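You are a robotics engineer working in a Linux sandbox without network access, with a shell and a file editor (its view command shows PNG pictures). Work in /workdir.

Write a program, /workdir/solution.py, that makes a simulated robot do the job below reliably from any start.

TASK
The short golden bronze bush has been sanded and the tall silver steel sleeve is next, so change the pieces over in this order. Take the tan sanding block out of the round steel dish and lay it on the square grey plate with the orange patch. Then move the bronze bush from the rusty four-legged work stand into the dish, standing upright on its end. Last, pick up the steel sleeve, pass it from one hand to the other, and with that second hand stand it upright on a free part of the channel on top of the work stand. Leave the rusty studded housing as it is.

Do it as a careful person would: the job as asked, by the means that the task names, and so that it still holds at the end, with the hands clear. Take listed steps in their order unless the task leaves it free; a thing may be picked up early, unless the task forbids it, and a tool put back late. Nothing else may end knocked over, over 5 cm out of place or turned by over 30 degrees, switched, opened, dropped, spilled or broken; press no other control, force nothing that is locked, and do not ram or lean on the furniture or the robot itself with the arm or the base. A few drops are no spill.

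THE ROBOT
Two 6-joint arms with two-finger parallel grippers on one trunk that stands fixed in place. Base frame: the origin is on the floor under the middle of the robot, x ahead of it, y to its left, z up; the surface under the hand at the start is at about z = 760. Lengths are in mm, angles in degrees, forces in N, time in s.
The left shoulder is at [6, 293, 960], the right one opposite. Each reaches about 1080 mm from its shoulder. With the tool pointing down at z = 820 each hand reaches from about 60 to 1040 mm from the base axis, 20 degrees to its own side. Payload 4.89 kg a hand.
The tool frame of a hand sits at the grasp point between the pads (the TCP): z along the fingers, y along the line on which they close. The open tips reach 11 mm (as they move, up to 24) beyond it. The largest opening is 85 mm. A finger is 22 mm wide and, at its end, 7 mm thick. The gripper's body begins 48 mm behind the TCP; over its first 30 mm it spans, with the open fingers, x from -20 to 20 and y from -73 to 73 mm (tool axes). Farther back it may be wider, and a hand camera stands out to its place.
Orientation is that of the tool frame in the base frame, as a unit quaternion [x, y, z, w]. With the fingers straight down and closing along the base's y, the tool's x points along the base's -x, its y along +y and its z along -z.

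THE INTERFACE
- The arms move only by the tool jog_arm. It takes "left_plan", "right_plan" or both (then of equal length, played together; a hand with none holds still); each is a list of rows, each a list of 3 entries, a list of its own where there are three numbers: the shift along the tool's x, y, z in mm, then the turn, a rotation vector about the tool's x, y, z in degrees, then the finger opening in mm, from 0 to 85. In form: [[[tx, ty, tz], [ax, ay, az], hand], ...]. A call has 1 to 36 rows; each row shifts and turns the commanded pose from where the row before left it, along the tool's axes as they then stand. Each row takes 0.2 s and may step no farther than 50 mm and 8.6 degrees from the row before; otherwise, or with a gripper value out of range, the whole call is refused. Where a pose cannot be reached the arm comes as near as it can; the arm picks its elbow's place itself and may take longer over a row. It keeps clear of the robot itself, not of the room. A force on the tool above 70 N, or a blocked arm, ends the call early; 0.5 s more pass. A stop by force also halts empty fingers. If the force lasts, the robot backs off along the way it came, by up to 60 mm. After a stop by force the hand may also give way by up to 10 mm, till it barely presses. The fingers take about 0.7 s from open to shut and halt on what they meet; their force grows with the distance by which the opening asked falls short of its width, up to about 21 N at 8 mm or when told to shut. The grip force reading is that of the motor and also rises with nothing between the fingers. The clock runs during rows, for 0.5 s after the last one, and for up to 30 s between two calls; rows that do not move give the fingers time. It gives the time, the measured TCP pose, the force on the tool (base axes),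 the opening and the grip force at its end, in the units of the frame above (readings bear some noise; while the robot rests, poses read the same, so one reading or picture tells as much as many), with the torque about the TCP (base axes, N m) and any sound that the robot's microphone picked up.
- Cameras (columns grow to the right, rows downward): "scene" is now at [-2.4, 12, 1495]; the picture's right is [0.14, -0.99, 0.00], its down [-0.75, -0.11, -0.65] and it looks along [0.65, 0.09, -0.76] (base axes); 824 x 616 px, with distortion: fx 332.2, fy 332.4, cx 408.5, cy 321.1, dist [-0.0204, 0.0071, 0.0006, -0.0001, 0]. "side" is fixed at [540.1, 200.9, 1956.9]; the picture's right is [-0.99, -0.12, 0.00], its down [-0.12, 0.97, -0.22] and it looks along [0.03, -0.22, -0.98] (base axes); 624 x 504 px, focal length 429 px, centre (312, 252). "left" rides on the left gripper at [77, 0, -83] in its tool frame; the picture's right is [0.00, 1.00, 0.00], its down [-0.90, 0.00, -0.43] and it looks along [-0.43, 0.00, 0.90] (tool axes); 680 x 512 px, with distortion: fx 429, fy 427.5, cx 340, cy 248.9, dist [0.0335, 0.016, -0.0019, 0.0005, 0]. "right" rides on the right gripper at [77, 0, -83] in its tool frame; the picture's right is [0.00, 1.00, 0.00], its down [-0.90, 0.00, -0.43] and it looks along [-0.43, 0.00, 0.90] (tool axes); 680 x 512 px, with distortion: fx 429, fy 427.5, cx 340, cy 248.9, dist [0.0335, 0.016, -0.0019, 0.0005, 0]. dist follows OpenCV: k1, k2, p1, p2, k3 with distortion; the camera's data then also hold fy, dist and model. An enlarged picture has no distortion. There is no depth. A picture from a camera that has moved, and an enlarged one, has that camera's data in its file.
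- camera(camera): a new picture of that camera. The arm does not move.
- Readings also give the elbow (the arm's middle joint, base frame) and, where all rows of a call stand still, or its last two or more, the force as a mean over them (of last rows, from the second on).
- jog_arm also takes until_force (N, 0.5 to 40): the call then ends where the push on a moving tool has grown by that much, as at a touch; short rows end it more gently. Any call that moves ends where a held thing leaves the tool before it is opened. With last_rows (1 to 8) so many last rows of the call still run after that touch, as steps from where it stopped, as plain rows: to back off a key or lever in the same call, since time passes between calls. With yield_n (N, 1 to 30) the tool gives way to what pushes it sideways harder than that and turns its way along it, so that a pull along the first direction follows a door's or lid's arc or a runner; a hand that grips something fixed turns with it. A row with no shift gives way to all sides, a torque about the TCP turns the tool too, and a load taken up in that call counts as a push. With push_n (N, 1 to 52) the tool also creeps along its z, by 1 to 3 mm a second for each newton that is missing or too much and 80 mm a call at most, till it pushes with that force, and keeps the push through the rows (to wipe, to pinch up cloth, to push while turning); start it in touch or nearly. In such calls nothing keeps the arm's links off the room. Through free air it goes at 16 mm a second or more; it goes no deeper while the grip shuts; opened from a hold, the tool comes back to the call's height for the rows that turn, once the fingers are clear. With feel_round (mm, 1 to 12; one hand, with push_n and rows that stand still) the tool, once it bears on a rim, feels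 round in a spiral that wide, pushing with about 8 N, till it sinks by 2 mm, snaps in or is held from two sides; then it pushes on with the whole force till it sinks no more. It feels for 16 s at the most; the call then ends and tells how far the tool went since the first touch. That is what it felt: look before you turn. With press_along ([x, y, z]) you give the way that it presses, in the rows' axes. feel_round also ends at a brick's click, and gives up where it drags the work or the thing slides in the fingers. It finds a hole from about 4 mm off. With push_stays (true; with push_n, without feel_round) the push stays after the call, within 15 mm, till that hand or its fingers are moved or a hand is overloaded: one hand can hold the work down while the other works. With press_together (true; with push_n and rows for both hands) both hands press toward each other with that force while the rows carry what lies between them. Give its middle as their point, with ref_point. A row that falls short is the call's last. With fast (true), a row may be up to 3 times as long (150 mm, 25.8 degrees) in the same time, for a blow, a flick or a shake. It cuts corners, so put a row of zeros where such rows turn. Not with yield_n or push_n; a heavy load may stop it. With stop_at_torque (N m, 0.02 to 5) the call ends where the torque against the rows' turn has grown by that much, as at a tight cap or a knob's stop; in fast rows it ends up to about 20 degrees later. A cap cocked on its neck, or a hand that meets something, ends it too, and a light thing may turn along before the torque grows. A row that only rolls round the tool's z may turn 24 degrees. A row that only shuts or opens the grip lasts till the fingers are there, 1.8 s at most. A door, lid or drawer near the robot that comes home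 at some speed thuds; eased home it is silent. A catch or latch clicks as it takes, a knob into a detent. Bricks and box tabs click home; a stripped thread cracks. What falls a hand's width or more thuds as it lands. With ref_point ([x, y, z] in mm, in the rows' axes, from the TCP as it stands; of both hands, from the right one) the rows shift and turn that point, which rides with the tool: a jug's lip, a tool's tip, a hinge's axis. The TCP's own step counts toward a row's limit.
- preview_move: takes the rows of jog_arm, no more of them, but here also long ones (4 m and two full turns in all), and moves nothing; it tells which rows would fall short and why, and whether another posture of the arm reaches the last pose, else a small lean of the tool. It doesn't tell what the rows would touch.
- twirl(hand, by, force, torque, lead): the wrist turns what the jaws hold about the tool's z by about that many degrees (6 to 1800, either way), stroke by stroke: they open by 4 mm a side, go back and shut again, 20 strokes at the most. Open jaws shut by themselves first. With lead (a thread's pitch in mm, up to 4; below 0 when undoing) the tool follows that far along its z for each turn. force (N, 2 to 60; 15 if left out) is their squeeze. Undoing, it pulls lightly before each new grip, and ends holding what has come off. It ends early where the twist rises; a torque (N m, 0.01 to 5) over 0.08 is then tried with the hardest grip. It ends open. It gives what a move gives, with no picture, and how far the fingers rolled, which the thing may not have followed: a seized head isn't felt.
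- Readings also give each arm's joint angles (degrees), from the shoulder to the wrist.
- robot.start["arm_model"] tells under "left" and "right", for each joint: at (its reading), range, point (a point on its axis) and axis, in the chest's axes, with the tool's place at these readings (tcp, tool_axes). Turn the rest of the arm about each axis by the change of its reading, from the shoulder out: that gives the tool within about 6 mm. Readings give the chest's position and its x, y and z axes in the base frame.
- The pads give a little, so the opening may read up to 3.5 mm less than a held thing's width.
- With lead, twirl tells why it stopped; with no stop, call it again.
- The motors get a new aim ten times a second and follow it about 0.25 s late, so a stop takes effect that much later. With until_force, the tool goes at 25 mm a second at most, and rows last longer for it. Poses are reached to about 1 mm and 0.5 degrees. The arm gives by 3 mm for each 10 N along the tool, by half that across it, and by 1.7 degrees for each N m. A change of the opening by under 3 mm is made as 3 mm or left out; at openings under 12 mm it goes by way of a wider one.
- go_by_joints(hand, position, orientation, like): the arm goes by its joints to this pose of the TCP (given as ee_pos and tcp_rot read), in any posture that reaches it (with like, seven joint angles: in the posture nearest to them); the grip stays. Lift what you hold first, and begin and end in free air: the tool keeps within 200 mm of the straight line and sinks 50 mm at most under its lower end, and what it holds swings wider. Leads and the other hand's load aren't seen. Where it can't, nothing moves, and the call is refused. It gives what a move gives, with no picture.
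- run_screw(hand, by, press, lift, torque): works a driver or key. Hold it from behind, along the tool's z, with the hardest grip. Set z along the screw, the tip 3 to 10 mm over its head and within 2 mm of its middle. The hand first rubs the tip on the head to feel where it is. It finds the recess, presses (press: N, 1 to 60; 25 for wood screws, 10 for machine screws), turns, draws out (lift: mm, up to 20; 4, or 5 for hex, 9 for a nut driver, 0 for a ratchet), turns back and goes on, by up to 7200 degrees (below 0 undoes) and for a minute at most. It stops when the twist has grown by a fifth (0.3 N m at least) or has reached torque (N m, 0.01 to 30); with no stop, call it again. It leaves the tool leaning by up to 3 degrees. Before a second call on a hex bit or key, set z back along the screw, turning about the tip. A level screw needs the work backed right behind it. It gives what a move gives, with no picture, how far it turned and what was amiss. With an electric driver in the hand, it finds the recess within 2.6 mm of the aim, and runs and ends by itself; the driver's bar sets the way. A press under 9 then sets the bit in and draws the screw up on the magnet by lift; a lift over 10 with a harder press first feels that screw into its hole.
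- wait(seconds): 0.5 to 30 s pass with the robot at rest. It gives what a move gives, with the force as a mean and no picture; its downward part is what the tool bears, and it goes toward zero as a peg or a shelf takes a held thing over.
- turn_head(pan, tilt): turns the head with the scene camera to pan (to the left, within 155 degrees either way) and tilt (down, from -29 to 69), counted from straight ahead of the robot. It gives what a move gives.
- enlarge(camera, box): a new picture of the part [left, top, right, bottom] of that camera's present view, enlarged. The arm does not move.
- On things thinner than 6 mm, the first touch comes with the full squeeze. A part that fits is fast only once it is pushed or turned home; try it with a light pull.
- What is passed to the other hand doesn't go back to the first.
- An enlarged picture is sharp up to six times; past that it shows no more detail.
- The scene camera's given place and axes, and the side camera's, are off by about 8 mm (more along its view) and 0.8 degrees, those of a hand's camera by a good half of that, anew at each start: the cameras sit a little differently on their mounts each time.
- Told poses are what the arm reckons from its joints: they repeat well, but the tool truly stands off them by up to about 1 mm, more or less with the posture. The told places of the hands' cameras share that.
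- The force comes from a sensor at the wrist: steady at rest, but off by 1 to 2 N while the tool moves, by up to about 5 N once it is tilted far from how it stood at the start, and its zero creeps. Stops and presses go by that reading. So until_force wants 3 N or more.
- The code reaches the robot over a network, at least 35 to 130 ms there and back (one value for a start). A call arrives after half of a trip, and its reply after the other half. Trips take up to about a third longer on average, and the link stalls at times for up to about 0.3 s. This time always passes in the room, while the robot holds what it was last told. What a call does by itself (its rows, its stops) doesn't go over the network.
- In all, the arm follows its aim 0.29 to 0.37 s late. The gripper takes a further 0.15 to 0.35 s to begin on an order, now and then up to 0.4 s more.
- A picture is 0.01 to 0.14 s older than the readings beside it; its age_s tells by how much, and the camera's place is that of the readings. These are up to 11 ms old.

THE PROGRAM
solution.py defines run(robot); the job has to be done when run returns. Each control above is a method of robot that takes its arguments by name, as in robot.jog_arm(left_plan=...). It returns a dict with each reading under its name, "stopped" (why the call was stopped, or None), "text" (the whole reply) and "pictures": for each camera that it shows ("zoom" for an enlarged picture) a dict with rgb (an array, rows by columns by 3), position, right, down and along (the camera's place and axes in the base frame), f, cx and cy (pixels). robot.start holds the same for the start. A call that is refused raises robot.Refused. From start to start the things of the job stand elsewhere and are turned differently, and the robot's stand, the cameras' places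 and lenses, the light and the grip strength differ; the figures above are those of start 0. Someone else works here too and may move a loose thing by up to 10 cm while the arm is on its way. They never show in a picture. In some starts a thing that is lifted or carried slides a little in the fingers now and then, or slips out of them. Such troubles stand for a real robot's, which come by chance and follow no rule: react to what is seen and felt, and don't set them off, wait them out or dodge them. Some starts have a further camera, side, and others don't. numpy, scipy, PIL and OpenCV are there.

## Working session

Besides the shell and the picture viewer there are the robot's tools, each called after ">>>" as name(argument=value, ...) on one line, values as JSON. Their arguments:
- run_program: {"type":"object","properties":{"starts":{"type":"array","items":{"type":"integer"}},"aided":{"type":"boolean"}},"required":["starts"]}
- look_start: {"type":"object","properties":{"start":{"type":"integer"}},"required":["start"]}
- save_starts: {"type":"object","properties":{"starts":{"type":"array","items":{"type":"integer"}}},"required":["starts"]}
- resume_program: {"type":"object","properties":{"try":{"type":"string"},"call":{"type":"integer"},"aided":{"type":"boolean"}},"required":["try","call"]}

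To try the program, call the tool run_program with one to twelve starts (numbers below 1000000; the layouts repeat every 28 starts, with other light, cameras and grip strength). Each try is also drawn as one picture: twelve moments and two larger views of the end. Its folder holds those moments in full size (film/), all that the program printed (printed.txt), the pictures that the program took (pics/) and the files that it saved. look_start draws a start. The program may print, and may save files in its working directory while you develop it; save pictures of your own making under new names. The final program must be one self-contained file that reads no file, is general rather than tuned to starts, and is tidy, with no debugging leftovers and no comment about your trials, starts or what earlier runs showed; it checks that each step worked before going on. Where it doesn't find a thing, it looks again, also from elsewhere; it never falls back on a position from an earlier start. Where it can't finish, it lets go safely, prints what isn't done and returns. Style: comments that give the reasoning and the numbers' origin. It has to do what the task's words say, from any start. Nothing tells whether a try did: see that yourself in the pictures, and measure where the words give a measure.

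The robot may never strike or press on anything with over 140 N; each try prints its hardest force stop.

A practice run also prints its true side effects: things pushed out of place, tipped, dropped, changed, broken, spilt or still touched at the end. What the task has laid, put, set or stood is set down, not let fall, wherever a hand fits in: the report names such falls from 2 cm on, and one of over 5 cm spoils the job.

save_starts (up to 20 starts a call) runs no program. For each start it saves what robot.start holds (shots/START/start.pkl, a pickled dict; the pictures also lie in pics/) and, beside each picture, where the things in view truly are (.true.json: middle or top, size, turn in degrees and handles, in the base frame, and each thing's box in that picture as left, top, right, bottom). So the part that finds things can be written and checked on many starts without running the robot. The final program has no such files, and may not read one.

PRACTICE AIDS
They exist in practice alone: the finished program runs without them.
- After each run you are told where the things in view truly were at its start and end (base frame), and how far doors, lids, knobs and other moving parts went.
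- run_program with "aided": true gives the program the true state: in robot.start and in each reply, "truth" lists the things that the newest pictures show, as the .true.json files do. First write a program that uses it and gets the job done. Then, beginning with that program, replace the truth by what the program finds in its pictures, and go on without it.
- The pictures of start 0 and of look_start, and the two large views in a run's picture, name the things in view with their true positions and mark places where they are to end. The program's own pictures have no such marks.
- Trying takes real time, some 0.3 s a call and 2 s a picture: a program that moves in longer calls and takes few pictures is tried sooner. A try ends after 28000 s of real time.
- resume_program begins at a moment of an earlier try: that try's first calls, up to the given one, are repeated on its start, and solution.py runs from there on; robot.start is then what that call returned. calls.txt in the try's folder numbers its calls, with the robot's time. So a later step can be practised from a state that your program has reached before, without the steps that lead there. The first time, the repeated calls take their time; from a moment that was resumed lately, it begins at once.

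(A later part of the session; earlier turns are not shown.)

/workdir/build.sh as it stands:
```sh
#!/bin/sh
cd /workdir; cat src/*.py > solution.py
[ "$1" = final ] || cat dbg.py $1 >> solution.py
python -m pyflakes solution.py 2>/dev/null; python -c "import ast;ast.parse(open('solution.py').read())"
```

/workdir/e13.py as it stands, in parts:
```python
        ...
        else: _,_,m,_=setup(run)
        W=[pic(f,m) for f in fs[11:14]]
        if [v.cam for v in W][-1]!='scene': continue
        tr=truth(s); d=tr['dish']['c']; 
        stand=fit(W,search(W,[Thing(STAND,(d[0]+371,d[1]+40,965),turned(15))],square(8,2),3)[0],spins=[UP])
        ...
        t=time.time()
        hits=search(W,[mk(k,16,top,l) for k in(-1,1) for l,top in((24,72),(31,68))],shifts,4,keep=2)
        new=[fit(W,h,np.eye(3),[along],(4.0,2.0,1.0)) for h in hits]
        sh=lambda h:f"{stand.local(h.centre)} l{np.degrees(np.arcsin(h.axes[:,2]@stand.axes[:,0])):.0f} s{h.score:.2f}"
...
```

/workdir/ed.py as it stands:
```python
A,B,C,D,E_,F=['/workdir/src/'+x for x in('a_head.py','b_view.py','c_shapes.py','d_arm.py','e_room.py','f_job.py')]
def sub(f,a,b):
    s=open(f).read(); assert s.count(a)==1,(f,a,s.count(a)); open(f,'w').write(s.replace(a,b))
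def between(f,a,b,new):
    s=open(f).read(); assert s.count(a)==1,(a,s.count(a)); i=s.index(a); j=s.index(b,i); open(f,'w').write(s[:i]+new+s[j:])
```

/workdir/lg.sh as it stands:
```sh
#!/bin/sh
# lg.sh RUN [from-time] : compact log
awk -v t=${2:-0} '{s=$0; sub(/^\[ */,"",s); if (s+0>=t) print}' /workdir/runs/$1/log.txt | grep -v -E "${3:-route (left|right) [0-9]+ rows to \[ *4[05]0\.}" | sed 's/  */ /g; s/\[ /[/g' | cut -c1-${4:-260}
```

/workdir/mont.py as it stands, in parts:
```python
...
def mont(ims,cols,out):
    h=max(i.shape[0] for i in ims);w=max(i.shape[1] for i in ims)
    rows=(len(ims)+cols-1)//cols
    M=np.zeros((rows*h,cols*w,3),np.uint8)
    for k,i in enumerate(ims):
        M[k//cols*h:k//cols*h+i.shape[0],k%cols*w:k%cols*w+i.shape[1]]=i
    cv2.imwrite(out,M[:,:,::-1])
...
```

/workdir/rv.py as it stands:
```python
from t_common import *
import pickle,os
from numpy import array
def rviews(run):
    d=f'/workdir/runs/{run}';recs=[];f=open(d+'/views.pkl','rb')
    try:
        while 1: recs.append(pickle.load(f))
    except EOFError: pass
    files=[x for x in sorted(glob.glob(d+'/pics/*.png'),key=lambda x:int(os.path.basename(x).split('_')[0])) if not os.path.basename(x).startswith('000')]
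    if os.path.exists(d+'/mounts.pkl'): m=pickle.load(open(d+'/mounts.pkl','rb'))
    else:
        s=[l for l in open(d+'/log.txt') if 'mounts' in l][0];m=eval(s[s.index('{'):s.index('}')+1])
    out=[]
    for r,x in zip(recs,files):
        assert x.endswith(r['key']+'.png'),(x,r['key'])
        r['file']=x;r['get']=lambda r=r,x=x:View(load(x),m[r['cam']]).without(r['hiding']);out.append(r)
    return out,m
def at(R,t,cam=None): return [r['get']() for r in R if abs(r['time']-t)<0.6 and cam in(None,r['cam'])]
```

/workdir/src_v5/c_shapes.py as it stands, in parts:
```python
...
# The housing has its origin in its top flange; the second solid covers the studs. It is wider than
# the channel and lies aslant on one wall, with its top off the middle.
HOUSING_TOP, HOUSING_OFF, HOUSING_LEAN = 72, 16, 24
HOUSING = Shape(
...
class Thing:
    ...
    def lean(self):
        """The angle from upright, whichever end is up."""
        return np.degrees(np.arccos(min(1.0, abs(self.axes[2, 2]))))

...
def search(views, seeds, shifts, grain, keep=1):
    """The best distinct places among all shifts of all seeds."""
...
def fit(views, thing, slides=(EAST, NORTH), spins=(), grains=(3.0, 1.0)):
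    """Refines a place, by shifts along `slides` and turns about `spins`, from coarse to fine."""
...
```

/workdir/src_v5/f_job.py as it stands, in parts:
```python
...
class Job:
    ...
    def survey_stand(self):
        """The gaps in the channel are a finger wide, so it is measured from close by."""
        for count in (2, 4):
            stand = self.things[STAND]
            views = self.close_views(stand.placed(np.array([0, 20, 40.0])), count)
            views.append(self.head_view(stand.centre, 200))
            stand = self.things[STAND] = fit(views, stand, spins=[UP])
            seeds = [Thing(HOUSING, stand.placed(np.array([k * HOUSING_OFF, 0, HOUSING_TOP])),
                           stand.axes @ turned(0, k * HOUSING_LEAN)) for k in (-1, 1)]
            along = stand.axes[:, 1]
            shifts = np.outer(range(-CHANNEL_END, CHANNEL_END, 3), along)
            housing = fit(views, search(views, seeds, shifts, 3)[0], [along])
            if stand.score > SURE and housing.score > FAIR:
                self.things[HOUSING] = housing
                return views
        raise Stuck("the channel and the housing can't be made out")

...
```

```bash
cd /workdir && python - <<'EOF'
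s=open('e13.py').read()
s=s.replace("""        W=[pic(f,m) for f in fs[11:14]]
        if [v.cam for v in W][-1]!='scene': continue
""","""        z=next(i for i in range(11,len(fs)) if 'zoom' in fs[i]); W=[pic(f,m) for f in fs[z-2:z+1]]
""").replace("[mk(k,16,top,l) for k in(-1,1) for l,top in((24,72),(31,68))],shifts,4,keep=2","[mk(k,17,73,25) for k in(-1,1)],shifts,3,keep=2").replace("(4.0,2.0,1.0)","(3.0,1.0)").replace("'017',","").replace("'027',","'024','027',")
open('e13.py','w').write(s)
EOF
(OMP_NUM_THREADS=1 python e13.py 0 > h0.txt & OMP_NUM_THREADS=1 python e13.py 1 > h1.txt; wait); cat h0.txt h1.txt | sort -n | sed 's/  */ /g; s/\[ /[/g'
```

```text
 0 018_start0 stand0.58 old [16. -41. 72.] l24 s0.43 new [17.3 -38.9 71.9] l25 s0.46 | [-8.9 -21.5 67.2] l-21 s0.11 0.1s
 0 019_start0 stand0.58 old [16. -40.4 72. ] l24 s0.42 new [16.8 -39.2 71.7] l25 s0.44 | [-6.9 -51.1 70.6] l-26 s0.11 0.1s
 0 028_start112 stand0.64 old [16. -42.7 72. ] l24 s0.43 new [16.3 -38.8 72.8] l25 s0.46 | [-15. -21.7 70. ] l-24 s0.09 0.1s
 1 028_start113 stand0.67 old [16. -41.3 72. ] l24 s0.42 new [16.6 -40.5 72.3] l25 s0.47 | [-8.2 -25.6 74.2] l-29 s0.12 0.1s
 2 028_start114 stand0.65 old [16. -44.9 72. ] l24 s0.41 new [16.5 -39.1 73.2] l25 s0.49 | [-2.5 -28.4 67.3] l-12 s0.15 0.1s
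 3 018_start3 stand0.62 old [16. -41.3 72. ] l24 s0.45 new [16.8 -38.8 72.3] l25 s0.49 | [-12.2 99.5 70.2] l-23 s0.13 0.1s
 3 019_start3 stand0.63 old [16. -41.4 72. ] l24 s0.44 new [17.1 -38.1 72.8] l24 s0.48 | [-15.1 98.5 73.1] l-23 s0.13 0.1s
 3 028_start115 stand0.63 old [16. -43.8 72. ] l24 s0.33 new [15.7 -37.7 73.8] l26 s0.49 | [-12.7 97.3 73.7] l-24 s0.12 0.1s
 4 028_start116 stand0.54 old [16. -46.9 72. ] l24 s0.24 new [15.6 -39. 75.2] l25 s0.47 | [-9.5 -21.1 76.3] l-15 s0.10 0.1s
 5 028_start117 stand0.62 old [16. -44.2 72. ] l24 s0.33 new [16.7 -39.4 73.3] l26 s0.44 | [-5.2 -25.6 67.6] l-19 s0.17 0.1s
 6 028_start118 stand0.64 old [16. -46.9 72. ] l24 s0.34 new [15.9 -38.3 74.3] l25 s0.47 | [0.7 98.3 59.2] l-11 s0.17 0.1s
 7 028_start119 stand0.58 old [16. -47.2 72. ] l24 s0.31 new [15.6 -39.3 74.8] l25 s0.46 | [-17.4 -21.8 73.2] l-25 s0.08 0.1s
 8 018_start8 stand0.63 old [16. -46.3 72. ] l24 s0.34 new [16.5 -38.8 73.8] l25 s0.47 | [-3.1 -22. 69.4] l-12 s0.13 0.1s
 8 028_start120 stand0.62 old [16. -46.1 72. ] l24 s0.34 new [16.3 -38.9 73.7] l25 s0.44 | [-3.1 -25.7 64.4] l-13 s0.13 0.1s
 9 023_start9 stand0.67 old [16. -44.5 72. ] l24 s0.42 new [15.8 -39.3 73.4] l25 s0.46 | [-2.3 -26.7 67.3] l-11 s0.16 0.1s
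 9 028_start121 stand0.62 old [16. -47. 72.] l24 s0.31 new [15.9 -39.2 74.5] l25 s0.49 | [-8.2 -25. 69.7] l-16 s0.13 0.1s
10 027_start38 stand0.61 old [16. -48.7 72. ] l24 s0.33 new [17.5 -40.4 73.1] l25 s0.48 | [-8.3 -23. 69.5] l-18 s0.14 0.1s
11 023_start11 stand0.53 old [16. -41.1 72. ] l24 s0.44 new [17.7 -41. 71.8] l25 s0.52 | [-15.8 -24.3 70.3] l-17 s0.17 0.1s
12 018_start12 stand0.61 old [16. -49.6 72. ] l24 s0.30 new [17.4 -40.8 73. ] l25 s0.49 | [-4.5 -23. 72. ] l-17 s0.14 0.1s
12 019_start12 stand0.63 old [16. -45.1 72. ] l24 s0.31 new [17.1 -41. 72.9] l25 s0.48 | [-4.9 -27.3 70.9] l-27 s0.15 0.1s
13 018_start13 stand0.51 old [16. -39.7 72. ] l24 s0.35 new [17.3 -40. 73. ] l25 s0.48 | [-14.8 -22.8 69.8] l-20 s0.16 0.1s
14 018_start14 stand0.57 old [16. -44.6 72. ] l24 s0.31 new [17.9 -42.4 73. ] l25 s0.48 | [-9.6 -55.4 71.2] l-22 s0.15 0.1s
14 019_start14 stand0.55 old [16. -44.3 72. ] l24 s0.29 new [17.6 -41.8 73.3] l25 s0.48 | [-5.1 -56.9 64.9] l-16 s0.15 0.1s
15 019_start15 stand0.66 old [16. -42.6 72. ] l24 s0.40 new [15.3 -39.6 73.7] l25 s0.47 | [-4.2 -26.9 66.5] l-19 s0.18 0.1s
16 019_start16 stand0.63 old [16. -45.4 72. ] l24 s0.38 new [16.8 -39.1 73.2] l25 s0.46 | [-7.5 -22.2 73.6] l-16 s0.11 0.1s
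17 019_start17 stand0.61 old [16. -46. 72.] l24 s0.33 new [16.9 -39. 73.6] l24 s0.47 | [-4.7 -24.3 66.1] l-12 s0.14 0.1s
17 027_start45 stand0.58 old [16. -47.7 72. ] l24 s0.28 new [15.8 -38.6 74.7] l25 s0.47 | [-7.8 -22. 68.6] l-18 s0.11 0.1s
18 020_start18 stand0.63 old [16. -45.2 72. ] l24 s0.34 new [16.6 -38.5 73.6] l25 s0.47 | [-5.5 -23.5 67.2] l-15 s0.13 0.1s
18 021_start18 stand0.64 old [16. -45.4 72. ] l24 s0.35 new [16.2 -38.9 73.8] l25 s0.46 | [-5.9 -25.3 67.5] l-16 s0.12 0.1s
19 020_start19 stand0.66 old [16. -45.2 72. ] l24 s0.35 new [16.3 -38.1 73.5] l25 s0.45 | [-1.4 -29.6 66. ] l-10 s0.15 0.1s
19 021_start19 stand0.65 old [16. -42.4 72. ] l24 s0.38 new [16.3 -37.3 73.3] l25 s0.44 | [-12.6 -54.1 67.8] l-25 s0.09 0.1s
20 020_start20 stand0.59 old [16. -43.6 72. ] l24 s0.38 new [18. -41.8 72.4] l24 s0.53 | [-14.2 -54.8 69. ] l-27 s0.14 0.1s
20 021_start20 stand0.59 old [16. -44.4 72. ] l24 s0.40 new [17.7 -41.7 72.3] l24 s0.53 | [-9.1 -55.3 69.8] l-22 s0.16 0.1s
20 022_start20 stand0.60 old [16. -43.4 72. ] l24 s0.40 new [17.8 -41.4 72.4] l24 s0.52 | [-8.9 -55.3 70.3] l-21 s0.17 0.1s
20 023_start20 stand0.59 old [16. -41.7 72. ] l24 s0.38 new [17.7 -41.3 72.7] l24 s0.53 | [-14.1 -54.5 69.4] l-27 s0.14 0.1s
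21 020_start21 stand0.67 old [16. -40.5 72. ] l24 s0.40 new [16.9 -39.8 72.6] l24 s0.49 | [-4.5 -28.3 67.3] l-20 s0.16 0.1s
21 021_start21 stand0.60 old [16. -39.5 72. ] l24 s0.41 new [17.4 -39.1 72.4] l24 s0.43 | [-7.5 -25.4 75.5] l-22 s0.12 0.1s
21 022_start21 stand0.68 old [16. -39.8 72. ] l24 s0.43 new [16.9 -39.3 72.7] l24 s0.49 | [-3.4 -28.6 66.3] l-19 s0.17 0.1s
21 023_start21 stand0.68 old [16. -40.1 72. ] l24 s0.42 new [16.7 -37.1 72.8] l24 s0.48 | [-9.7 -22.2 74.6] l-29 s0.14 0.1s
22 020_start22 stand0.55 old [16. -40.4 72. ] l24 s0.33 new [18.1 -41.5 72.5] l25 s0.52 | [-16.3 -54.7 70.9] l-31 s0.14 0.1s
22 022_start22 stand0.54 old [16. -44. 72.] l24 s0.33 new [18.3 -41.7 72.3] l24 s0.52 | [-15.1 -53.6 71.7] l-25 s0.13 0.1s
24 020_start24 stand0.62 old [16. -42.6 72. ] l24 s0.37 new [16.9 -40.1 72.4] l25 s0.46 | [-11.2 -52.9 81.4] l-41 s0.13 0.1s
24 021_start24 stand0.63 old [16. -42.4 72. ] l24 s0.36 new [17.3 -41. 72.1] l25 s0.46 | [-15.5 -51.9 69.9] l-30 s0.08 0.1s
24 023_start24 stand0.63 old [16. -43.1 72. ] l24 s0.37 new [17. -40. 72.4] l25 s0.45 | [-8.5 -22.3 67.8] l-18 s0.12 0.1s
24 024_start24 stand0.63 old [16. -42.8 72. ] l24 s0.38 new [17.7 -41. 71.7] l25 s0.45 | [-11.8 -51.5 79.8] l-39 s0.12 0.1s
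25 019_start25 stand0.56 old [16. -46.6 72. ] l24 s0.26 new [16.8 -41. 73.5] l25 s0.52 | [-17.9 -50.6 78.3] l-25 s0.10 0.1s
26 021_start26 stand0.54 old [16. -42.3 72. ] l24 s0.35 new [18.1 -41.6 72.7] l25 s0.48 | [-17. -58.5 69.2] l-25 s0.11 0.1s
26 022_start26 stand0.53 old [16. -42.6 72. ] l24 s0.34 new [18.3 -41.3 72.5] l25 s0.49 | [-12.2 -27. 72. ] l-20 s0.17 0.1s
26 023_start26 stand0.55 old [16. -42.3 72. ] l24 s0.35 new [18.2 -41.6 72.5] l25 s0.49 | [-15.2 -58.8 79. ] l-27 s0.15 0.1s
26 024_start26 stand0.54 old [16. -43.4 72. ] l24 s0.34 new [18.2 -41. 72.6] l25 s0.50 | [-17.2 -58.4 70.3] l-24 s0.12 0.1s
26 027_start26 stand0.54 old [16. -42.8 72. ] l24 s0.35 new [17.7 -41. 72.8] l25 s0.51 | [-18.7 -58.5 76.7] l-28 s0.15 0.1s
26 027_start54 stand0.54 old [16. -42.1 72. ] l24 s0.36 new [16.2 -41.2 74.4] l24 s0.53 | [-8. -27. 74.8] l-28 s0.18 0.1s
```

```bash
cd /workdir && python - <<'EOF'
from ed import *
sub(C,"HOUSING_TOP, HOUSING_OFF, HOUSING_LEAN = 72, 16, 24","HOUSING_TOP, HOUSING_OFF, HOUSING_LEAN = 73, 17, 25")
sub(C,"""# the channel and lies aslant on one wall, with its top off the middle.""","""# the channel, so it rests aslant on one wall: these sizes give the height, offset and lean to fit from.""")
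sub(F,"""housing = fit(views, search(views, seeds, shifts, 3)[0], [along])""","""housing = fit(views, search(views, seeds, shifts, 3)[0], np.eye(3), [along])""")
EOF
cat > aud.py <<'EOF'
import glob,re,sys,collections,numpy as np
D=collections.defaultdict(list)
for f in sorted(glob.glob('runs/*/log.txt')):
    if f[5:8]<sys.argv[1]: continue
    ctx='stock'; stage=0
    for l in open(f):
        if ' GRASP ' in l: ctx='grasp'; stage=0
        elif ' check_load ' in l and ctx!='grasp' or ' plan ' in l: ctx='put'
        m=re.search(r'tracked (\d)v (OK|NO) (\w+)\[.*lean(\d+) .* s(-?[\d.]+) d\[(.*)\] vis([\d.]+) far(-?[\d.]+)@(\d+)',l)
        if m:
            if m[3]=='stand' and m[1]=='2' and ctx=='grasp': ctx='stock'
            key=(m[3],m[1]+'v',ctx if m[1]=='1' else '',('st%d'%stage if ctx=='grasp' and m[1]=='1' else ''),'up' if int(m[4])<6 else 'lying')
            stage+=1
            D[key].append((float(m[5]),m[2],f[5:-8],l[1:7].strip()))
for k,v in sorted(D.items()):
    ok=sorted(x for x in v if x[1]=='OK'); no=[x for x in v if x[1]=='NO']
    print(k,len(ok),'low',[x[0] for x in ok[:4]],'med',np.median([x[0] for x in ok]) if ok else None,'| NO',[(x[0],x[2][:3]+x[2][9:],x[3]) for x in no][:8])
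EOF
python aud.py 019 | cut -c1-330
```

```text
('block', '1v', 'grasp', 'st0', 'lying') 5 low [0.31, 0.56, 0.59, 0.79] med 0.59 | NO []
('block', '1v', 'grasp', 'st0', 'up') 51 low [0.6, 0.7, 0.73, 0.73] med 0.8 | NO [(0.07, '02119', '85.8'), (-0.0, '02124', '98.2'), (0.02, '02126', '103.5'), (0.21, '02222', '89.7'), (0.02, '02226', '100.7')]
('block', '1v', 'grasp', 'st1', 'lying') 4 low [0.31, 0.55, 0.55, 0.82] med 0.55 | NO [(0.25, '02321', '160.2')]
('block', '1v', 'grasp', 'st1', 'up') 51 low [0.56, 0.6, 0.61, 0.62] med 0.78 | NO []
('block', '1v', 'grasp', 'st2', 'lying') 2 low [0.42, 0.53] med 0.475 | NO [(0.11, '02320', '174.8'), (0.24, '02326', '274.1')]
('block', '1v', 'grasp', 'st2', 'up') 51 low [0.54, 0.59, 0.63, 0.63] med 0.75 | NO []
('block', '1v', 'grasp', 'st3', 'lying') 2 low [0.5, 0.55] med 0.525 | NO []
('block', '1v', 'grasp', 'st3', 'up') 50 low [0.6, 0.61, 0.62, 0.64] med 0.74 | NO [(0.07, '02738', '149.8')]
('block', '1v', 'grasp', 'st4', 'lying') 2 low [0.48, 0.58] med 0.53 | NO []
('block', '1v', 'grasp', 'st4', 'up') 50 low [0.52, 0.52, 0.54, 0.58] med 0.725 | NO []
('block', '1v', 'put', '', 'lying') 0 low [] med None | NO [(0.32, '02020', '154.0'), (0.23, '02021', '155.1'), (0.19, '02024', '164.3')]
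('block', '1v', 'stock', '', 'lying') 0 low [] med None | NO [(0.19, '02320', '186.0'), (0.04, '02321', '170.8')]
('block', '1v', 'stock', '', 'up') 0 low [] med None | NO [(0.21, '02119', '111.3'), (0.09, '02124', '120.7'), (0.08, '02126', '126.8'), (0.23, '02222', '118.0'), (0.08, '02226', '125.1'), (0.03, '02738', '160.5')]
('block', '2v', '', '', 'lying') 7 low [0.28, 0.39, 0.4, 0.42] med 0.42 | NO [(0.0, '02020', '154.0'), (0.0, '02021', '155.1'), (0.0, '02024', '164.3'), (0.19, '02320', '186.0'), (0.02, '02321', '170.8')]
('block', '2v', '', '', 'up') 205 low [0.59, 0.59, 0.6, 0.6] med 0.68 | NO [(0.16, '02119', '111.3'), (0.09, '02124', '120.7'), (0.14, '02126', '126.8'), (0.2, '02222', '118.0'), (0.13, '02226', '125.1'), (0.03, '02738', '160.5')]
('bush', '1v', 'grasp', 'st0', 'lying') 33 low [0.36, 0.52, 0.58, 0.59] med 0.61 | NO []
('bush', '1v', 'grasp', 'st0', 'up') 39 low [0.4, 0.48, 0.49, 0.58] med 0.69 | NO [(0.1, '02118', '176.9'), (0.1, '02119', '240.7'), (0.08, '02124', '241.8'), (0.13, '02220', '149.4'), (0.08, '02221', '144.6'), (0.58, '02222', '219.7'), (0.08, '02226', '224.3')]
('bush', '1v', 'grasp', 'st1', 'lying') 33 low [0.36, 0.51, 0.54, 0.55] med 0.58 | NO []
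('bush', '1v', 'grasp', 'st1', 'up') 39 low [0.4, 0.47, 0.57, 0.57] med 0.69 | NO []
('bush', '1v', 'grasp', 'st2', 'lying') 33 low [0.36, 0.48, 0.49, 0.49] med 0.54 | NO []
('bush', '1v', 'grasp', 'st2', 'up') 39 low [0.37, 0.43, 0.55, 0.57] med 0.66 | NO []
('bush', '1v', 'grasp', 'st3', 'lying') 33 low [0.32, 0.38, 0.4, 0.41] med 0.47 | NO []
('bush', '1v', 'grasp', 'st3', 'up') 39 low [0.34, 0.44, 0.47, 0.5] med 0.6 | NO []
('bush', '1v', 'grasp', 'st4', 'lying') 32 low [0.31, 0.38, 0.4, 0.42] med 0.5 | NO [(0.27, '02754', '463.9')]
('bush', '1v', 'grasp', 'st4', 'up') 37 low [0.4, 0.4, 0.43, 0.45] med 0.57 | NO [(0.21, '02220', '295.3'), (0.2, '02424', '324.8')]
('bush', '1v', 'put', '', 'lying') 0 low [] med None | NO [(0.55, '02738', '586.2'), (0.25, '02738', '806.8'), (0.6, '02738', '918.6'), (0.54, '02738', '1101.6'), (0.34, '02738', '1451.5'), (0.53, '02738', '1523.2')]
('bush', '1v', 'put', '', 'up') 5 low [0.51, 0.52, 0.55, 0.55] med 0.55 | NO [(0.7, '02022', '507.8')]
('bush', '1v', 'stock', '', 'up') 5 low [0.51, 0.52, 0.54, 0.55] med 0.54 | NO [(0.08, '02118', '188.2'), (0.09, '02119', '250.8'), (0.57, '02124', '252.5'), (0.08, '02220', '158.5'), (0.1, '02221', '155.3'), (0.56, '02222', '230.9'), (0.58, '02226', '235.0')]
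('bush', '2v', '', '', 'lying') 27 low [0.33, 0.41, 0.43, 0.43] med 0.52 | NO [(0.48, '02738', '586.2'), (0.23, '02738', '806.8'), (0.56, '02738', '918.6'), (0.25, '02738', '1101.6'), (0.5, '02738', '1451.5'), (0.49, '02738', '1523.2')]
('bush', '2v', '', '', 'up') 176 low [0.34, 0.34, 0.36, 0.37] med 0.52 | NO [(0.35, '01912', '69.3'), (0.36, '01912', '111.7'), (0.08, '01915', '81.1'), (0.05, '01915', '123.7'), (0.37, '01916', '72.0'), (0.37, '01916', '113.9'), (0.07, '0193', '70.2'), (0.07, '0193', '109.9')]
('dish', '1v', 'put', '', 'up') 0 low [] med None | NO [(0.1, '02022', '490.3'), (0.04, '02220', '255.7')]
('dish', '1v', 'stock', '', 'up') 0 low [] med None | NO [(-0.0, '02119', '95.5'), (0.01, '02124', '107.7'), (0.01, '02126', '113.4'), (0.06, '02222', '99.8'), (0.01, '02226', '110.6')]
('dish', '2v', '', '', 'up') 280 low [0.37, 0.38, 0.39, 0.39] med 0.64 | NO [(0.11, '02022', '490.3'), (0.04, '02118', '273.5'), (0.0, '02119', '95.5'), (0.3, '02119', '298.0'), (0.0, '02124', '107.7'), (0.23, '02124', '313.7'), (0.01, '02126', '113.4'), (0.04, '02220', '255.7')]
('plate', '1v', 'put', '', 'up') 0 low [] med None | NO [(-0.01, '02126', '217.4'), (-0.01, '02126', '246.0')]
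('plate', '2v', '', '', 'up') 282 low [0.36, 0.36, 0.37, 0.41] med 0.54 | NO [(0.21, '02118', '105.9'), (0.06, '02119', '168.8'), (0.02, '02120', '110.6'), (0.02, '02120', '163.7'), (0.01, '02121', '103.6'), (0.19, '02124', '174.9'), (-0.0, '02126', '184.4'), (-0.0, '02126', '217.4')]
('sleeve', '1v', 'grasp', 'st0', 'lying') 7 low [0.46, 0.56, 0.62, 0.68] med 0.68 | NO [(0.35, '02754', '733.6')]
('sleeve', '1v', 'grasp', 'st0', 'up') 65 low [0.43, 0.45, 0.45, 0.46] med 0.66 | NO [(0.24, '02118', '329.1'), (0.3, '02119', '346.8'), (0.07, '02124', '369.6'), (0.24, '02220', '364.8'), (0.19, '02221', '251.2'), (0.35, '02222', '331.8'), (-0.0, '02226', '331.1')]
('sleeve', '1v', 'grasp', 'st1', 'lying') 7 low [0.44, 0.57, 0.65, 0.69] med 0.69 | NO []
('sleeve', '1v', 'grasp', 'st1', 'up') 64 low [0.36, 0.46, 0.48, 0.49] med 0.65 | NO [(0.46, '02226', '404.4')]
('sleeve', '1v', 'grasp', 'st2', 'lying') 6 low [0.57, 0.65, 0.71, 0.73] med 0.72 | NO [(0.38, '02022', '536.9')]
('sleeve', '1v', 'grasp', 'st2', 'up') 63 low [0.44, 0.44, 0.46, 0.51] med 0.64 | NO [(0.41, '02221', '324.5')]
('sleeve', '1v', 'grasp', 'st3', 'lying') 6 low [0.53, 0.57, 0.72, 0.73] med 0.725 | NO []
('sleeve', '1v', 'grasp', 'st3', 'up') 63 low [0.44, 0.45, 0.45, 0.48] med 0.64 | NO []
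('sleeve', '1v', 'grasp', 'st4', 'lying') 5 low [0.54, 0.62, 0.66, 0.67] med 0.66 | NO [(0.47, '02754', '668.4')]
('sleeve', '1v', 'grasp', 'st4', 'up') 63 low [0.43, 0.45, 0.46, 0.46] med 0.64 | NO []
('sleeve', '1v', 'put', '', 'lying') 1 low [0.45] med 0.45 | NO []
('sleeve', '1v', 'put', '', 'up') 9 low [0.53, 0.54, 0.55, 0.56] med 0.56 | NO []
('sleeve', '1v', 'stock', '', 'up') 0 low [] med None | NO [(0.02, '02118', '338.4'), (0.26, '02119', '356.7'), (0.18, '02124', '379.8'), (0.24, '02220', '374.8'), (0.13, '02221', '261.5'), (0.26, '02222', '342.4'), (0.02, '02226', '341.7')]
('sleeve', '2v', '', '', 'lying') 8 low [0.33, 0.4, 0.42, 0.42] med 0.425 | NO [(0.54, '02019', '414.3')]
('sleeve', '2v', '', '', 'up') 200 low [0.31, 0.32, 0.33, 0.34] med 0.67 | NO [(0.12, '0190', '356.0'), (0.21, '01912', '243.3'), (0.3, '01914', '246.3'), (0.07, '01915', '262.3'), (0.23, '01916', '291.6'), (0.22, '01917', '245.5'), (0.18, '01925', '288.7'), (0.06, '0193', '238.4')]
('stand', '2v', '', '', 'up') 282 low [0.41, 0.41, 0.43, 0.44] med 0.66 | NO []
```

```bash
cd /workdir && ./lg.sh 024_start24 305 XXX 200 | head -28; python - <<'EOF'
from rv import *
R,m=rviews('024_start24')
fs=[r['file'] for r in R if 314<r['time']<325.5]
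mont([cv2.resize(cv2.imread(f),(400,300))[:,:,::-1] for f in fs],5,'o.png')
EOF
```

```text
[316.4] jog right 13 [634.2 12.3 891.2 19.5 34.8] w85.0 F[-0.1 0.3 1. ] 
[316.4] tracked 1v OK bush[696.7 37.9 785. ] lean0 yaw0 s0.40 d[0.3 0.5 0. ] vis1.0 far0.40@1 
[318.5] jog right 6 [649.9 20.5 867.8 20. 34.7] w85.0 F[-0.7 -0.7 0.3] 
[318.5] tracked 1v OK bush[697.1 38.3 785. ] lean0 yaw0 s0.40 d[0.4 0.4 0. ] vis1.0 far0.40@1 
[320.6] jog right 6 [664.3 26.7 845. 20. 35.4] w85.0 F[0.2 -0.3 0.6] 
[320.6] tracked 1v OK bush[697.1 38.3 785. ] lean0 yaw0 s0.37 d[-0. -0. 0.] vis1.0 far0.37@0 
[322.7] jog right 6 [678.5 31.1 824.4 20. 34.7] w85.0 F[-0.3 0. 1.1] 
[322.7] tracked 1v OK bush[696.6 38.3 785. ] lean0 yaw0 s0.34 d[-0.4 0. 0. ] vis1.0 far0.34@0 
[324.8] jog right 6 [692.2 36.7 801.8 20. 35.1] w85.0 F[-0.5 -0.5 1.2] 
[324.8] tracked 1v NO bush[697.6 39. 785. ] lean0 yaw0 s0.20 d[0.5 0.7 0. ] vis1.0 far0.20@1 
[324.8] SETBACK the bronze bush isn't where it was
[326.1] jog right 2 [692.2 36.6 802. 20. 35.1] w85.0 F[-0.4 -0.4 1. ] 
[329.2] jog right 12 [633.5 14.8 893. 20. 35.4] w85.0 F[0.5 -0.5 0.3] 
[332.8] route right 13 rows to [400. -300. 1230. 0. 0.] gap [88. 87. 91. 100. 100. 100. 100. 100. 100. 100. 100. 100. 100.] 
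[336.3] jog right 13 [401.3 -300.6 1231.4 -0. -0.2] w85.0 F[0. 0.3 0.5] 
[336.3] tracked 2v OK stand[949.9 39.1 965. ] lean0 yaw15 s0.66 d[-0.8 -0. 0. ] vis2.0 far0.66@1 
[336.3] tracked 2v OK dish[580.3 -0.7 774. ] lean0 yaw0 s0.63 d[0.4 0.3 0. ] vis2.0 far0.63@0 
[336.3] tracked 2v OK plate[443.7 -401.9 774. ] lean0 yaw88 s0.48 d[0.1 0.3 0. ] vis1.0 far0.48@0 
[336.3] tracked 2v OK block[438.6 -400.7 789. ] lean0 yaw40 s0.61 d[-1.2 1.5 0. ] vis1.0 far0.61@2 
[336.3] tracked 2v OK bush[696.7 37.8 785. ] lean0 yaw0 s0.54 d[-0.4 -0.5 0. ] vis2.0 far0.54@1 
[336.3] tracked 2v OK sleeve[533.2 420.2 845. ] lean0 yaw0 s0.65 d[-0.2 -0.6 0. ] vis1.0 far0.65@1 
[336.3] grips left 1629 19 [0. 15.] o85 | 19 [0. 10.] o85 | 19 [-10. 20.] o85 (2.6s)
[336.3] grips right 1565 19 [0. 15.] o85 | 19 [40. 15.] o85 | 19 [40. 10.] o85 (2.5s)
[336.3] plan 19 steel dish [579.9 -1. 774. ] lean0 (4.5s)
[336.3] GRASP left bronze bush 19 [695.7 38.3 803.9 0. 10. ] 85.0 49.0 0
[336.3] route left 13 rows to [676.6 38.3 912.2 0. 10. ] gap [100. 100. 100. 100. 100. 100. 100. 89. 86. 83. 75. 80. 77.] 
[350.1] jog left 13 [677.4 39.2 912.1 -0. 10. ] w85.0 F[-0.4 0.4 0.3] 
[350.1] tracked 1v OK bush[696.2 37.5 785. ] lean0 yaw0 s0.75 d[-0.9 -0.8 0. ] vis1.0 far0.75@1 
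```

View /workdir/o.png

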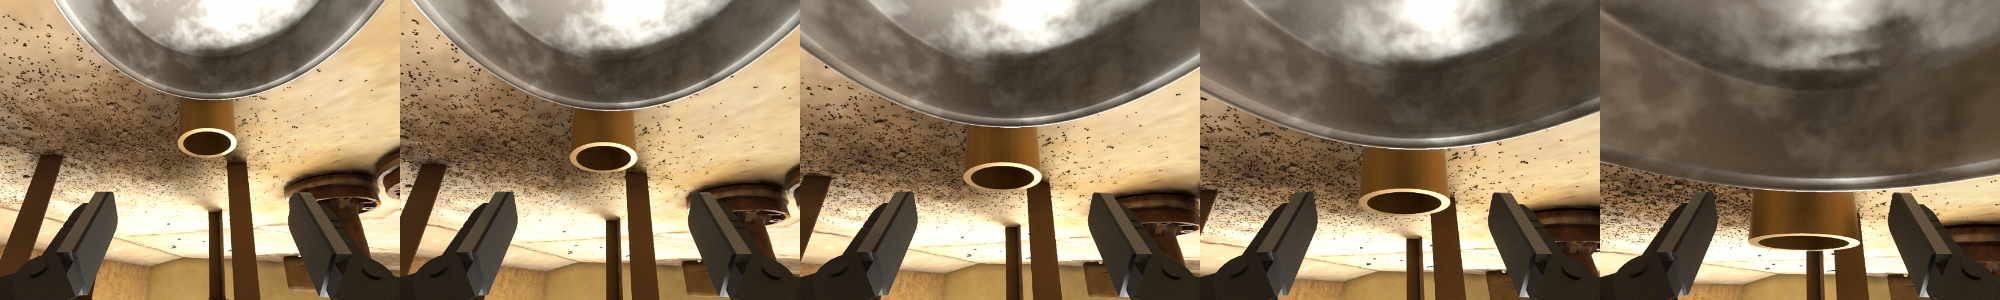

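```bash
cd /workdir && rm -rf src_v6 && cp -r src src_v6 && ./build.sh final && awk 'length>110' solution.py; md5sum solution.py
```

```text
484304dcc43a0f4761ff780572af0ce7  solution.py
```

>>> run_program(starts=[116,122,123,124,125,126,127,128,129,130])

```text
start 116: the program ran to its end; ended at 237 s after 133 calls; force stops 0; side effects: none; picture: runs/029_start116/film.png
truly, at the start (base frame, mm): sanding block middle [580.0, 50.0, 793.0], turned -90.0 degrees; motor base plate middle [476.0, -184.0, 767.0], turned -91.0 degrees; bronze bush middle [933.0, 157.0, 990.0], turned -90.0 degrees; nut dish top [580.0, 50.0, 774.0], turned -90.0 degrees; shaft sleeve middle [407.0, 135.0, 845.0], turned -87.0 degrees
truly, at the end (base frame, mm): sanding block middle [477.0, -187.0, 789.0], turned -90.0 degrees; motor base plate middle [476.0, -184.0, 767.0], turned -91.0 degrees; bronze bush middle [581.0, 50.0, 799.0], turned -170.0 degrees; nut dish top [581.0, 50.0, 774.0], turned -90.0 degrees; shaft sleeve middle [937.0, 158.0, 1051.0], turned -62.0 degrees; lattice gate middle [576.0, -636.0, 1183.0], turned to 0.0 degrees (shut 32.0, open -35.0); slatted gate leaf middle [464.0, -691.0, 1186.0], turned to 0.0 degrees (shut 0.0, open 170.0)
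truly, parts that move: lattice gate turns from 32 (shut) to -35 (open) degrees: 0 at the start, 0 to 0 on the way, 0 at the end; slatted gate leaf turns from 0 (shut) to 170 (open) degrees: 0 at the start, 0 to 0 on the way, 0 at the end
Done: the block is on the plate, the bush in the dish and the sleeve on the channel.

start 122: the program ran to its end; ended at 324 s after 169 calls; force stops 0; side effects: none; picture: runs/029_start122/film.png
truly, at the start (base frame, mm): sanding block middle [580.0, 0.0, 793.0], turned -90.0 degrees; motor base plate middle [511.0, -328.0, 767.0], turned -118.0 degrees; bronze bush middle [933.0, 107.0, 990.0], turned -90.0 degrees; nut dish top [580.0, 0.0, 774.0], turned -90.0 degrees; shaft sleeve middle [404.0, 348.0, 845.0], turned 88.0 degrees
truly, at the end (base frame, mm): sanding block middle [492.0, -398.0, 789.0], turned -100.0 degrees; motor base plate middle [490.0, -398.0, 767.0], turned -120.0 degrees; bronze bush middle [584.0, -2.0, 799.0], turned -90.0 degrees; nut dish top [581.0, 0.0, 774.0], turned -90.0 degrees; shaft sleeve middle [933.0, 109.0, 1050.0], turned 149.0 degrees; lattice gate middle [576.0, -686.0, 1183.0], turned to 0.0 degrees (shut 32.0, open -35.0); slatted gate leaf middle [464.0, -741.0, 1186.0], turned to 0.0 degrees (shut 0.0, open 170.0)
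truly, parts that move: lattice gate turns from 32 (shut) to -35 (open) degrees: 0 at the start, 0 to 0 on the way, 0 at the end; slatted gate leaf turns from 0 (shut) to 170 (open) degrees: 0 at the start, 0 to 0 on the way, 0 at the end
Trying again: what was held has slipped out of the fingers.
Done: the block is on the plate, the bush in the dish and the sleeve on the channel.

start 123: the program ran to its end; ended at 336 s after 184 calls; force stops 0; side effects: none; picture: runs/029_start123/film.png
truly, at the start (base frame, mm): sanding block middle [530.0, 100.0, 793.0], turned -90.0 degrees; motor base plate middle [434.0, -333.0, 767.0], turned 86.0 degrees; bronze bush middle [883.0, 207.0, 990.0], turned -90.0 degrees; nut dish top [530.0, 100.0, 774.0], turned -90.0 degrees; shaft sleeve middle [484.0, 263.0, 845.0], turned 75.0 degrees; lattice gate middle [526.0, -586.0, 1183.0], turned to 0.0 degrees (shut 32.0, open -35.0); slatted gate leaf middle [414.0, -641.0, 1186.0], turned to 0.0 degrees (shut 0.0, open 170.0)
truly, at the end (base frame, mm): sanding block middle [434.0, -332.0, 789.0], turned -100.0 degrees; motor base plate middle [434.0, -333.0, 767.0], turned 86.0 degrees; bronze bush middle [529.0, 100.0, 799.0], turned -17.0 degrees; nut dish top [530.0, 100.0, 774.0], turned -90.0 degrees; shaft sleeve middle [882.0, 208.0, 1050.0], turned 154.0 degrees; lattice gate middle [526.0, -586.0, 1183.0], turned to 0.0 degrees (shut 32.0, open -35.0); slatted gate leaf middle [414.0, -641.0, 1186.0], turned to 0.0 degrees (shut 0.0, open 170.0)
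truly, parts that move: lattice gate turns from 32 (shut) to -35 (open) degrees: 0 at the start, 0 to 0 on the way, 0 at the end; slatted gate leaf turns from 0 (shut) to 170 (open) degrees: 0 at the start, 0 to 0 on the way, 0 at the end
Trying again: what was held has slipped out of the fingers.
Trying again: the steel sleeve slid in the fingers or touched something.
Done: the block is on the plate, the bush in the dish and the sleeve on the channel.

start 124: the program ran to its end; ended at 247 s after 133 calls; force stops 0; side effects: none; picture: runs/029_start124/film.png
truly, at the start (base frame, mm): sanding block middle [580.0, 100.0, 793.0], turned -90.0 degrees; motor base plate middle [452.0, -200.0, 767.0], turned 131.0 degrees; bronze bush middle [933.0, 207.0, 990.0], turned -90.0 degrees; nut dish top [580.0, 100.0, 774.0], turned -90.0 degrees; shaft sleeve middle [443.0, 209.0, 845.0], turned 121.0 degrees
truly, at the end (base frame, mm): sanding block middle [452.0, -205.0, 789.0], turned -90.0 degrees; motor base plate middle [452.0, -200.0, 767.0], turned 131.0 degrees; bronze bush middle [580.0, 100.0, 799.0], turned -90.0 degrees; nut dish top [580.0, 100.0, 774.0], turned -90.0 degrees; shaft sleeve middle [932.0, 209.0, 1050.0], turned 176.0 degrees; work stand channel top [951.0, 140.0, 965.0], turned -75.0 degrees; lattice gate middle [576.0, -586.0, 1183.0], turned to 0.0 degrees (shut 32.0, open -35.0); slatted gate leaf middle [464.0, -641.0, 1186.0], turned to 0.0 degrees (shut 0.0, open 170.0)
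truly, parts that move: lattice gate turns from 32 (shut) to -35 (open) degrees: 0 at the start, 0 to 0 on the way, 0 at the end; slatted gate leaf turns from 0 (shut) to 170 (open) degrees: 0 at the start, 0 to 0 on the way, 0 at the end
Done: the block is on the plate, the bush in the dish and the sleeve on the channel.

start 125: the program ran to its end; ended at 620 s after 292 calls; force stops 0; side effects: none; picture: runs/029_start125/film.png
truly, at the start (base frame, mm): sanding block middle [530.0, 100.0, 793.0], turned -90.0 degrees; motor base plate middle [490.0, -184.0, 767.0], turned 78.0 degrees; bronze bush middle [883.0, 207.0, 990.0], turned -90.0 degrees; nut dish top [530.0, 100.0, 774.0], turned -90.0 degrees; shaft sleeve middle [502.0, 366.0, 845.0], turned 49.0 degrees
truly, at the end (base frame, mm): sanding block middle [490.0, -182.0, 789.0], turned -90.0 degrees; motor base plate middle [490.0, -184.0, 767.0], turned 78.0 degrees; bronze bush middle [532.0, 102.0, 799.0], turned -85.0 degrees; nut dish top [530.0, 100.0, 774.0], turned -90.0 degrees; shaft sleeve middle [882.0, 209.0, 1050.0], turned 115.0 degrees; work stand channel top [902.0, 140.0, 965.0], turned -75.0 degrees; lattice gate middle [527.0, -586.0, 1183.0], turned to 0.0 degrees (shut 32.0, open -35.0); slatted gate leaf middle [414.0, -641.0, 1186.0], turned to 0.0 degrees (shut 0.0, open 170.0)
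truly, parts that move: lattice gate turns from 32 (shut) to -35 (open) degrees: 0 at the start, 0 to 0 on the way, 0 at the end; slatted gate leaf turns from 0 (shut) to 170 (open) degrees: 0 at the start, 0 to 0 on the way, 0 at the end
Trying again: the bronze bush isn't where it was.
Trying again: the left hand got no proper hold of the bronze bush.
Trying again: the left hand fell short of its aim.
Trying again: what was held has slipped out of the fingers.
Trying again: the left hand fell short of its aim.
Trying again: what was held has slipped out of the fingers.
Trying again: the left hand fell short of its aim.
Trying again: what was held has slipped out of the fingers.
Trying again: the left hand got no proper hold of the bronze bush.
Done: the block is on the plate, the bush in the dish and the sleeve on the channel.

start 126: the program ran to its end; ended at 255 s after 133 calls; force stops 0; side effects: none; picture: runs/029_start126/film.png
truly, at the start (base frame, mm): sanding block middle [530.0, 50.0, 793.0], turned -90.0 degrees; motor base plate middle [432.0, -234.0, 767.0], turned 113.0 degrees; bronze bush middle [883.0, 157.0, 990.0], turned -90.0 degrees; nut dish top [530.0, 50.0, 774.0], turned -90.0 degrees; shaft sleeve middle [584.0, 178.0, 845.0], turned 133.0 degrees
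truly, at the end (base frame, mm): sanding block middle [432.0, -238.0, 789.0], turned -90.0 degrees; motor base plate middle [432.0, -234.0, 767.0], turned 113.0 degrees; bronze bush middle [525.0, 52.0, 799.0], turned -90.0 degrees; nut dish top [530.0, 50.0, 774.0], turned -90.0 degrees; shaft sleeve middle [883.0, 157.0, 1050.0], turned -169.0 degrees; work stand channel top [901.0, 90.0, 965.0], turned -75.0 degrees; lattice gate middle [527.0, -636.0, 1183.0], turned to 0.0 degrees (shut 32.0, open -35.0); slatted gate leaf middle [414.0, -691.0, 1186.0], turned to 0.0 degrees (shut 0.0, open 170.0)
truly, parts that move: lattice gate turns from 32 (shut) to -35 (open) degrees: 0 at the start, 0 to 0 on the way, 0 at the end; slatted gate leaf turns from 0 (shut) to 170 (open) degrees: 0 at the start, 0 to 0 on the way, 0 at the end
Done: the block is on the plate, the bush in the dish and the sleeve on the channel.

start 127: the program ran to its end; ended at 232 s after 133 calls; force stops 0; side effects: none; picture: runs/029_start127/film.png
truly, at the start (base frame, mm): sanding block middle [580.0, 100.0, 793.0], turned -90.0 degrees; motor base plate middle [565.0, -263.0, 767.0], turned -8.0 degrees; bronze bush middle [933.0, 207.0, 990.0], turned -90.0 degrees; nut dish top [580.0, 100.0, 774.0], turned -90.0 degrees; shaft sleeve middle [532.0, 406.0, 845.0], turned -103.0 degrees
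truly, at the end (base frame, mm): sanding block middle [566.0, -263.0, 789.0], turned -90.0 degrees; motor base plate middle [565.0, -263.0, 767.0], turned -9.0 degrees; bronze bush middle [581.0, 100.0, 799.0], turned -90.0 degrees; nut dish top [581.0, 100.0, 774.0], turned -90.0 degrees; shaft sleeve middle [933.0, 208.0, 1050.0], turned -38.0 degrees; work stand channel top [951.0, 140.0, 965.0], turned -75.0 degrees; lattice gate middle [577.0, -586.0, 1183.0], turned to 0.0 degrees (shut 32.0, open -35.0); slatted gate leaf middle [464.0, -641.0, 1186.0], turned to 0.0 degrees (shut 0.0, open 170.0)
truly, parts that move: lattice gate turns from 32 (shut) to -35 (open) degrees: 0 at the start, 0 to 0 on the way, 0 at the end; slatted gate leaf turns from 0 (shut) to 170 (open) degrees: 0 at the start, 0 to 0 on the way, 0 at the end
Done: the block is on the plate, the bush in the dish and the sleeve on the channel.

start 128: the program ran to its end; ended at 318 s after 146 calls; force stops 0; side effects: none; picture: runs/029_start128/film.png
truly, at the start (base frame, mm): sanding block middle [580.0, 50.0, 793.0], turned -90.0 degrees; motor base plate middle [515.0, -257.0, 767.0], turned -42.0 degrees; bronze bush middle [933.0, 157.0, 990.0], turned -90.0 degrees; nut dish top [580.0, 50.0, 774.0], turned -90.0 degrees; shaft sleeve middle [411.0, 209.0, 845.0], turned 90.0 degrees
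truly, at the end (base frame, mm): sanding block middle [516.0, -257.0, 789.0], turned -90.0 degrees; motor base plate middle [515.0, -257.0, 767.0], turned -42.0 degrees; bronze bush middle [582.0, 50.0, 799.0], turned -170.0 degrees; nut dish top [582.0, 50.0, 774.0], turned -90.0 degrees; shaft sleeve middle [932.0, 158.0, 1051.0], turned 155.0 degrees; lattice gate middle [576.0, -636.0, 1183.0], turned to 0.0 degrees (shut 32.0, open -35.0); slatted gate leaf middle [464.0, -691.0, 1186.0], turned to 0.0 degrees (shut 0.0, open 170.0)
truly, parts that move: lattice gate turns from 32 (shut) to -35 (open) degrees: 0 at the start, 0 to 0 on the way, 0 at the end; slatted gate leaf turns from 0 (shut) to 170 (open) degrees: 0 at the start, 0 to 0 on the way, 0 at the end
Done: the block is on the plate, the bush in the dish and the sleeve on the channel.

start 129: the program ran to its end; ended at 276 s after 140 calls; force stops 0; side effects: none; picture: runs/029_start129/film.png
truly, at the start (base frame, mm): sanding block middle [580.0, 0.0, 793.0], turned -90.0 degrees; motor base plate middle [464.0, -360.0, 767.0], turned 59.0 degrees; bronze bush middle [933.0, 107.0, 990.0], turned -90.0 degrees; nut dish top [580.0, 0.0, 774.0], turned -90.0 degrees; shaft sleeve middle [391.0, 130.0, 845.0], turned 109.0 degrees; work stand channel top [951.0, 40.0, 965.0], turned -75.0 degrees; lattice gate middle [576.0, -686.0, 1183.0], turned to 0.0 degrees (shut 32.0, open -35.0)
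truly, at the end (base frame, mm): sanding block middle [463.0, -360.0, 789.0], turned -120.0 degrees; motor base plate middle [464.0, -360.0, 767.0], turned 59.0 degrees; bronze bush middle [579.0, 0.0, 799.0], turned -168.0 degrees; nut dish top [579.0, 0.0, 774.0], turned -90.0 degrees; shaft sleeve middle [933.0, 110.0, 1050.0], turned 164.0 degrees; work stand channel top [951.0, 40.0, 965.0], turned -75.0 degrees; lattice gate middle [576.0, -686.0, 1183.0], turned to 0.0 degrees (shut 32.0, open -35.0); slatted gate leaf middle [464.0, -741.0, 1186.0], turned to 0.0 degrees (shut 0.0, open 170.0)
truly, parts that move: lattice gate turns from 32 (shut) to -35 (open) degrees: 0 at the start, 0 to 0 on the way, 0 at the end; slatted gate leaf turns from 0 (shut) to 170 (open) degrees: 0 at the start, 0 to 0 on the way, 0 at the end
Done: the block is on the plate, the bush in the dish and the sleeve on the channel.

start 130: the program ran to its end; ended at 244 s after 138 calls; force stops 0; side effects: none; picture: runs/029_start130/film.png
truly, at the start (base frame, mm): sanding block middle [580.0, 0.0, 793.0], turned -90.0 degrees; motor base plate middle [443.0, -315.0, 767.0], turned -106.0 degrees; bronze bush middle [933.0, 107.0, 990.0], turned -90.0 degrees; nut dish top [580.0, 0.0, 774.0], turned -90.0 degrees; shaft sleeve middle [405.0, 143.0, 845.0], turned -65.0 degrees
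truly, at the end (base frame, mm): sanding block middle [443.0, -314.0, 789.0], turned -120.0 degrees; motor base plate middle [443.0, -315.0, 767.0], turned -106.0 degrees; bronze bush middle [580.0, -1.0, 799.0], turned -60.0 degrees; nut dish top [580.0, 0.0, 774.0], turned -90.0 degrees; shaft sleeve middle [934.0, 106.0, 1050.0], turned -6.0 degrees; work stand channel top [951.0, 40.0, 965.0], turned -75.0 degrees; lattice gate middle [576.0, -686.0, 1183.0], turned to 0.0 degrees (shut 32.0, open -35.0); slatted gate leaf middle [464.0, -741.0, 1186.0], turned to 0.0 degrees (shut 0.0, open 170.0)
truly, parts that move: lattice gate turns from 32 (shut) to -35 (open) degrees: 0 at the start, 0 to 0 on the way, 0 at the end; slatted gate leaf turns from 0 (shut) to 170 (open) degrees: 0 at the start, 0 to 0 on the way, 0 at the end
Done: the block is on the plate, the bush in the dish and the sleeve on the channel.
```

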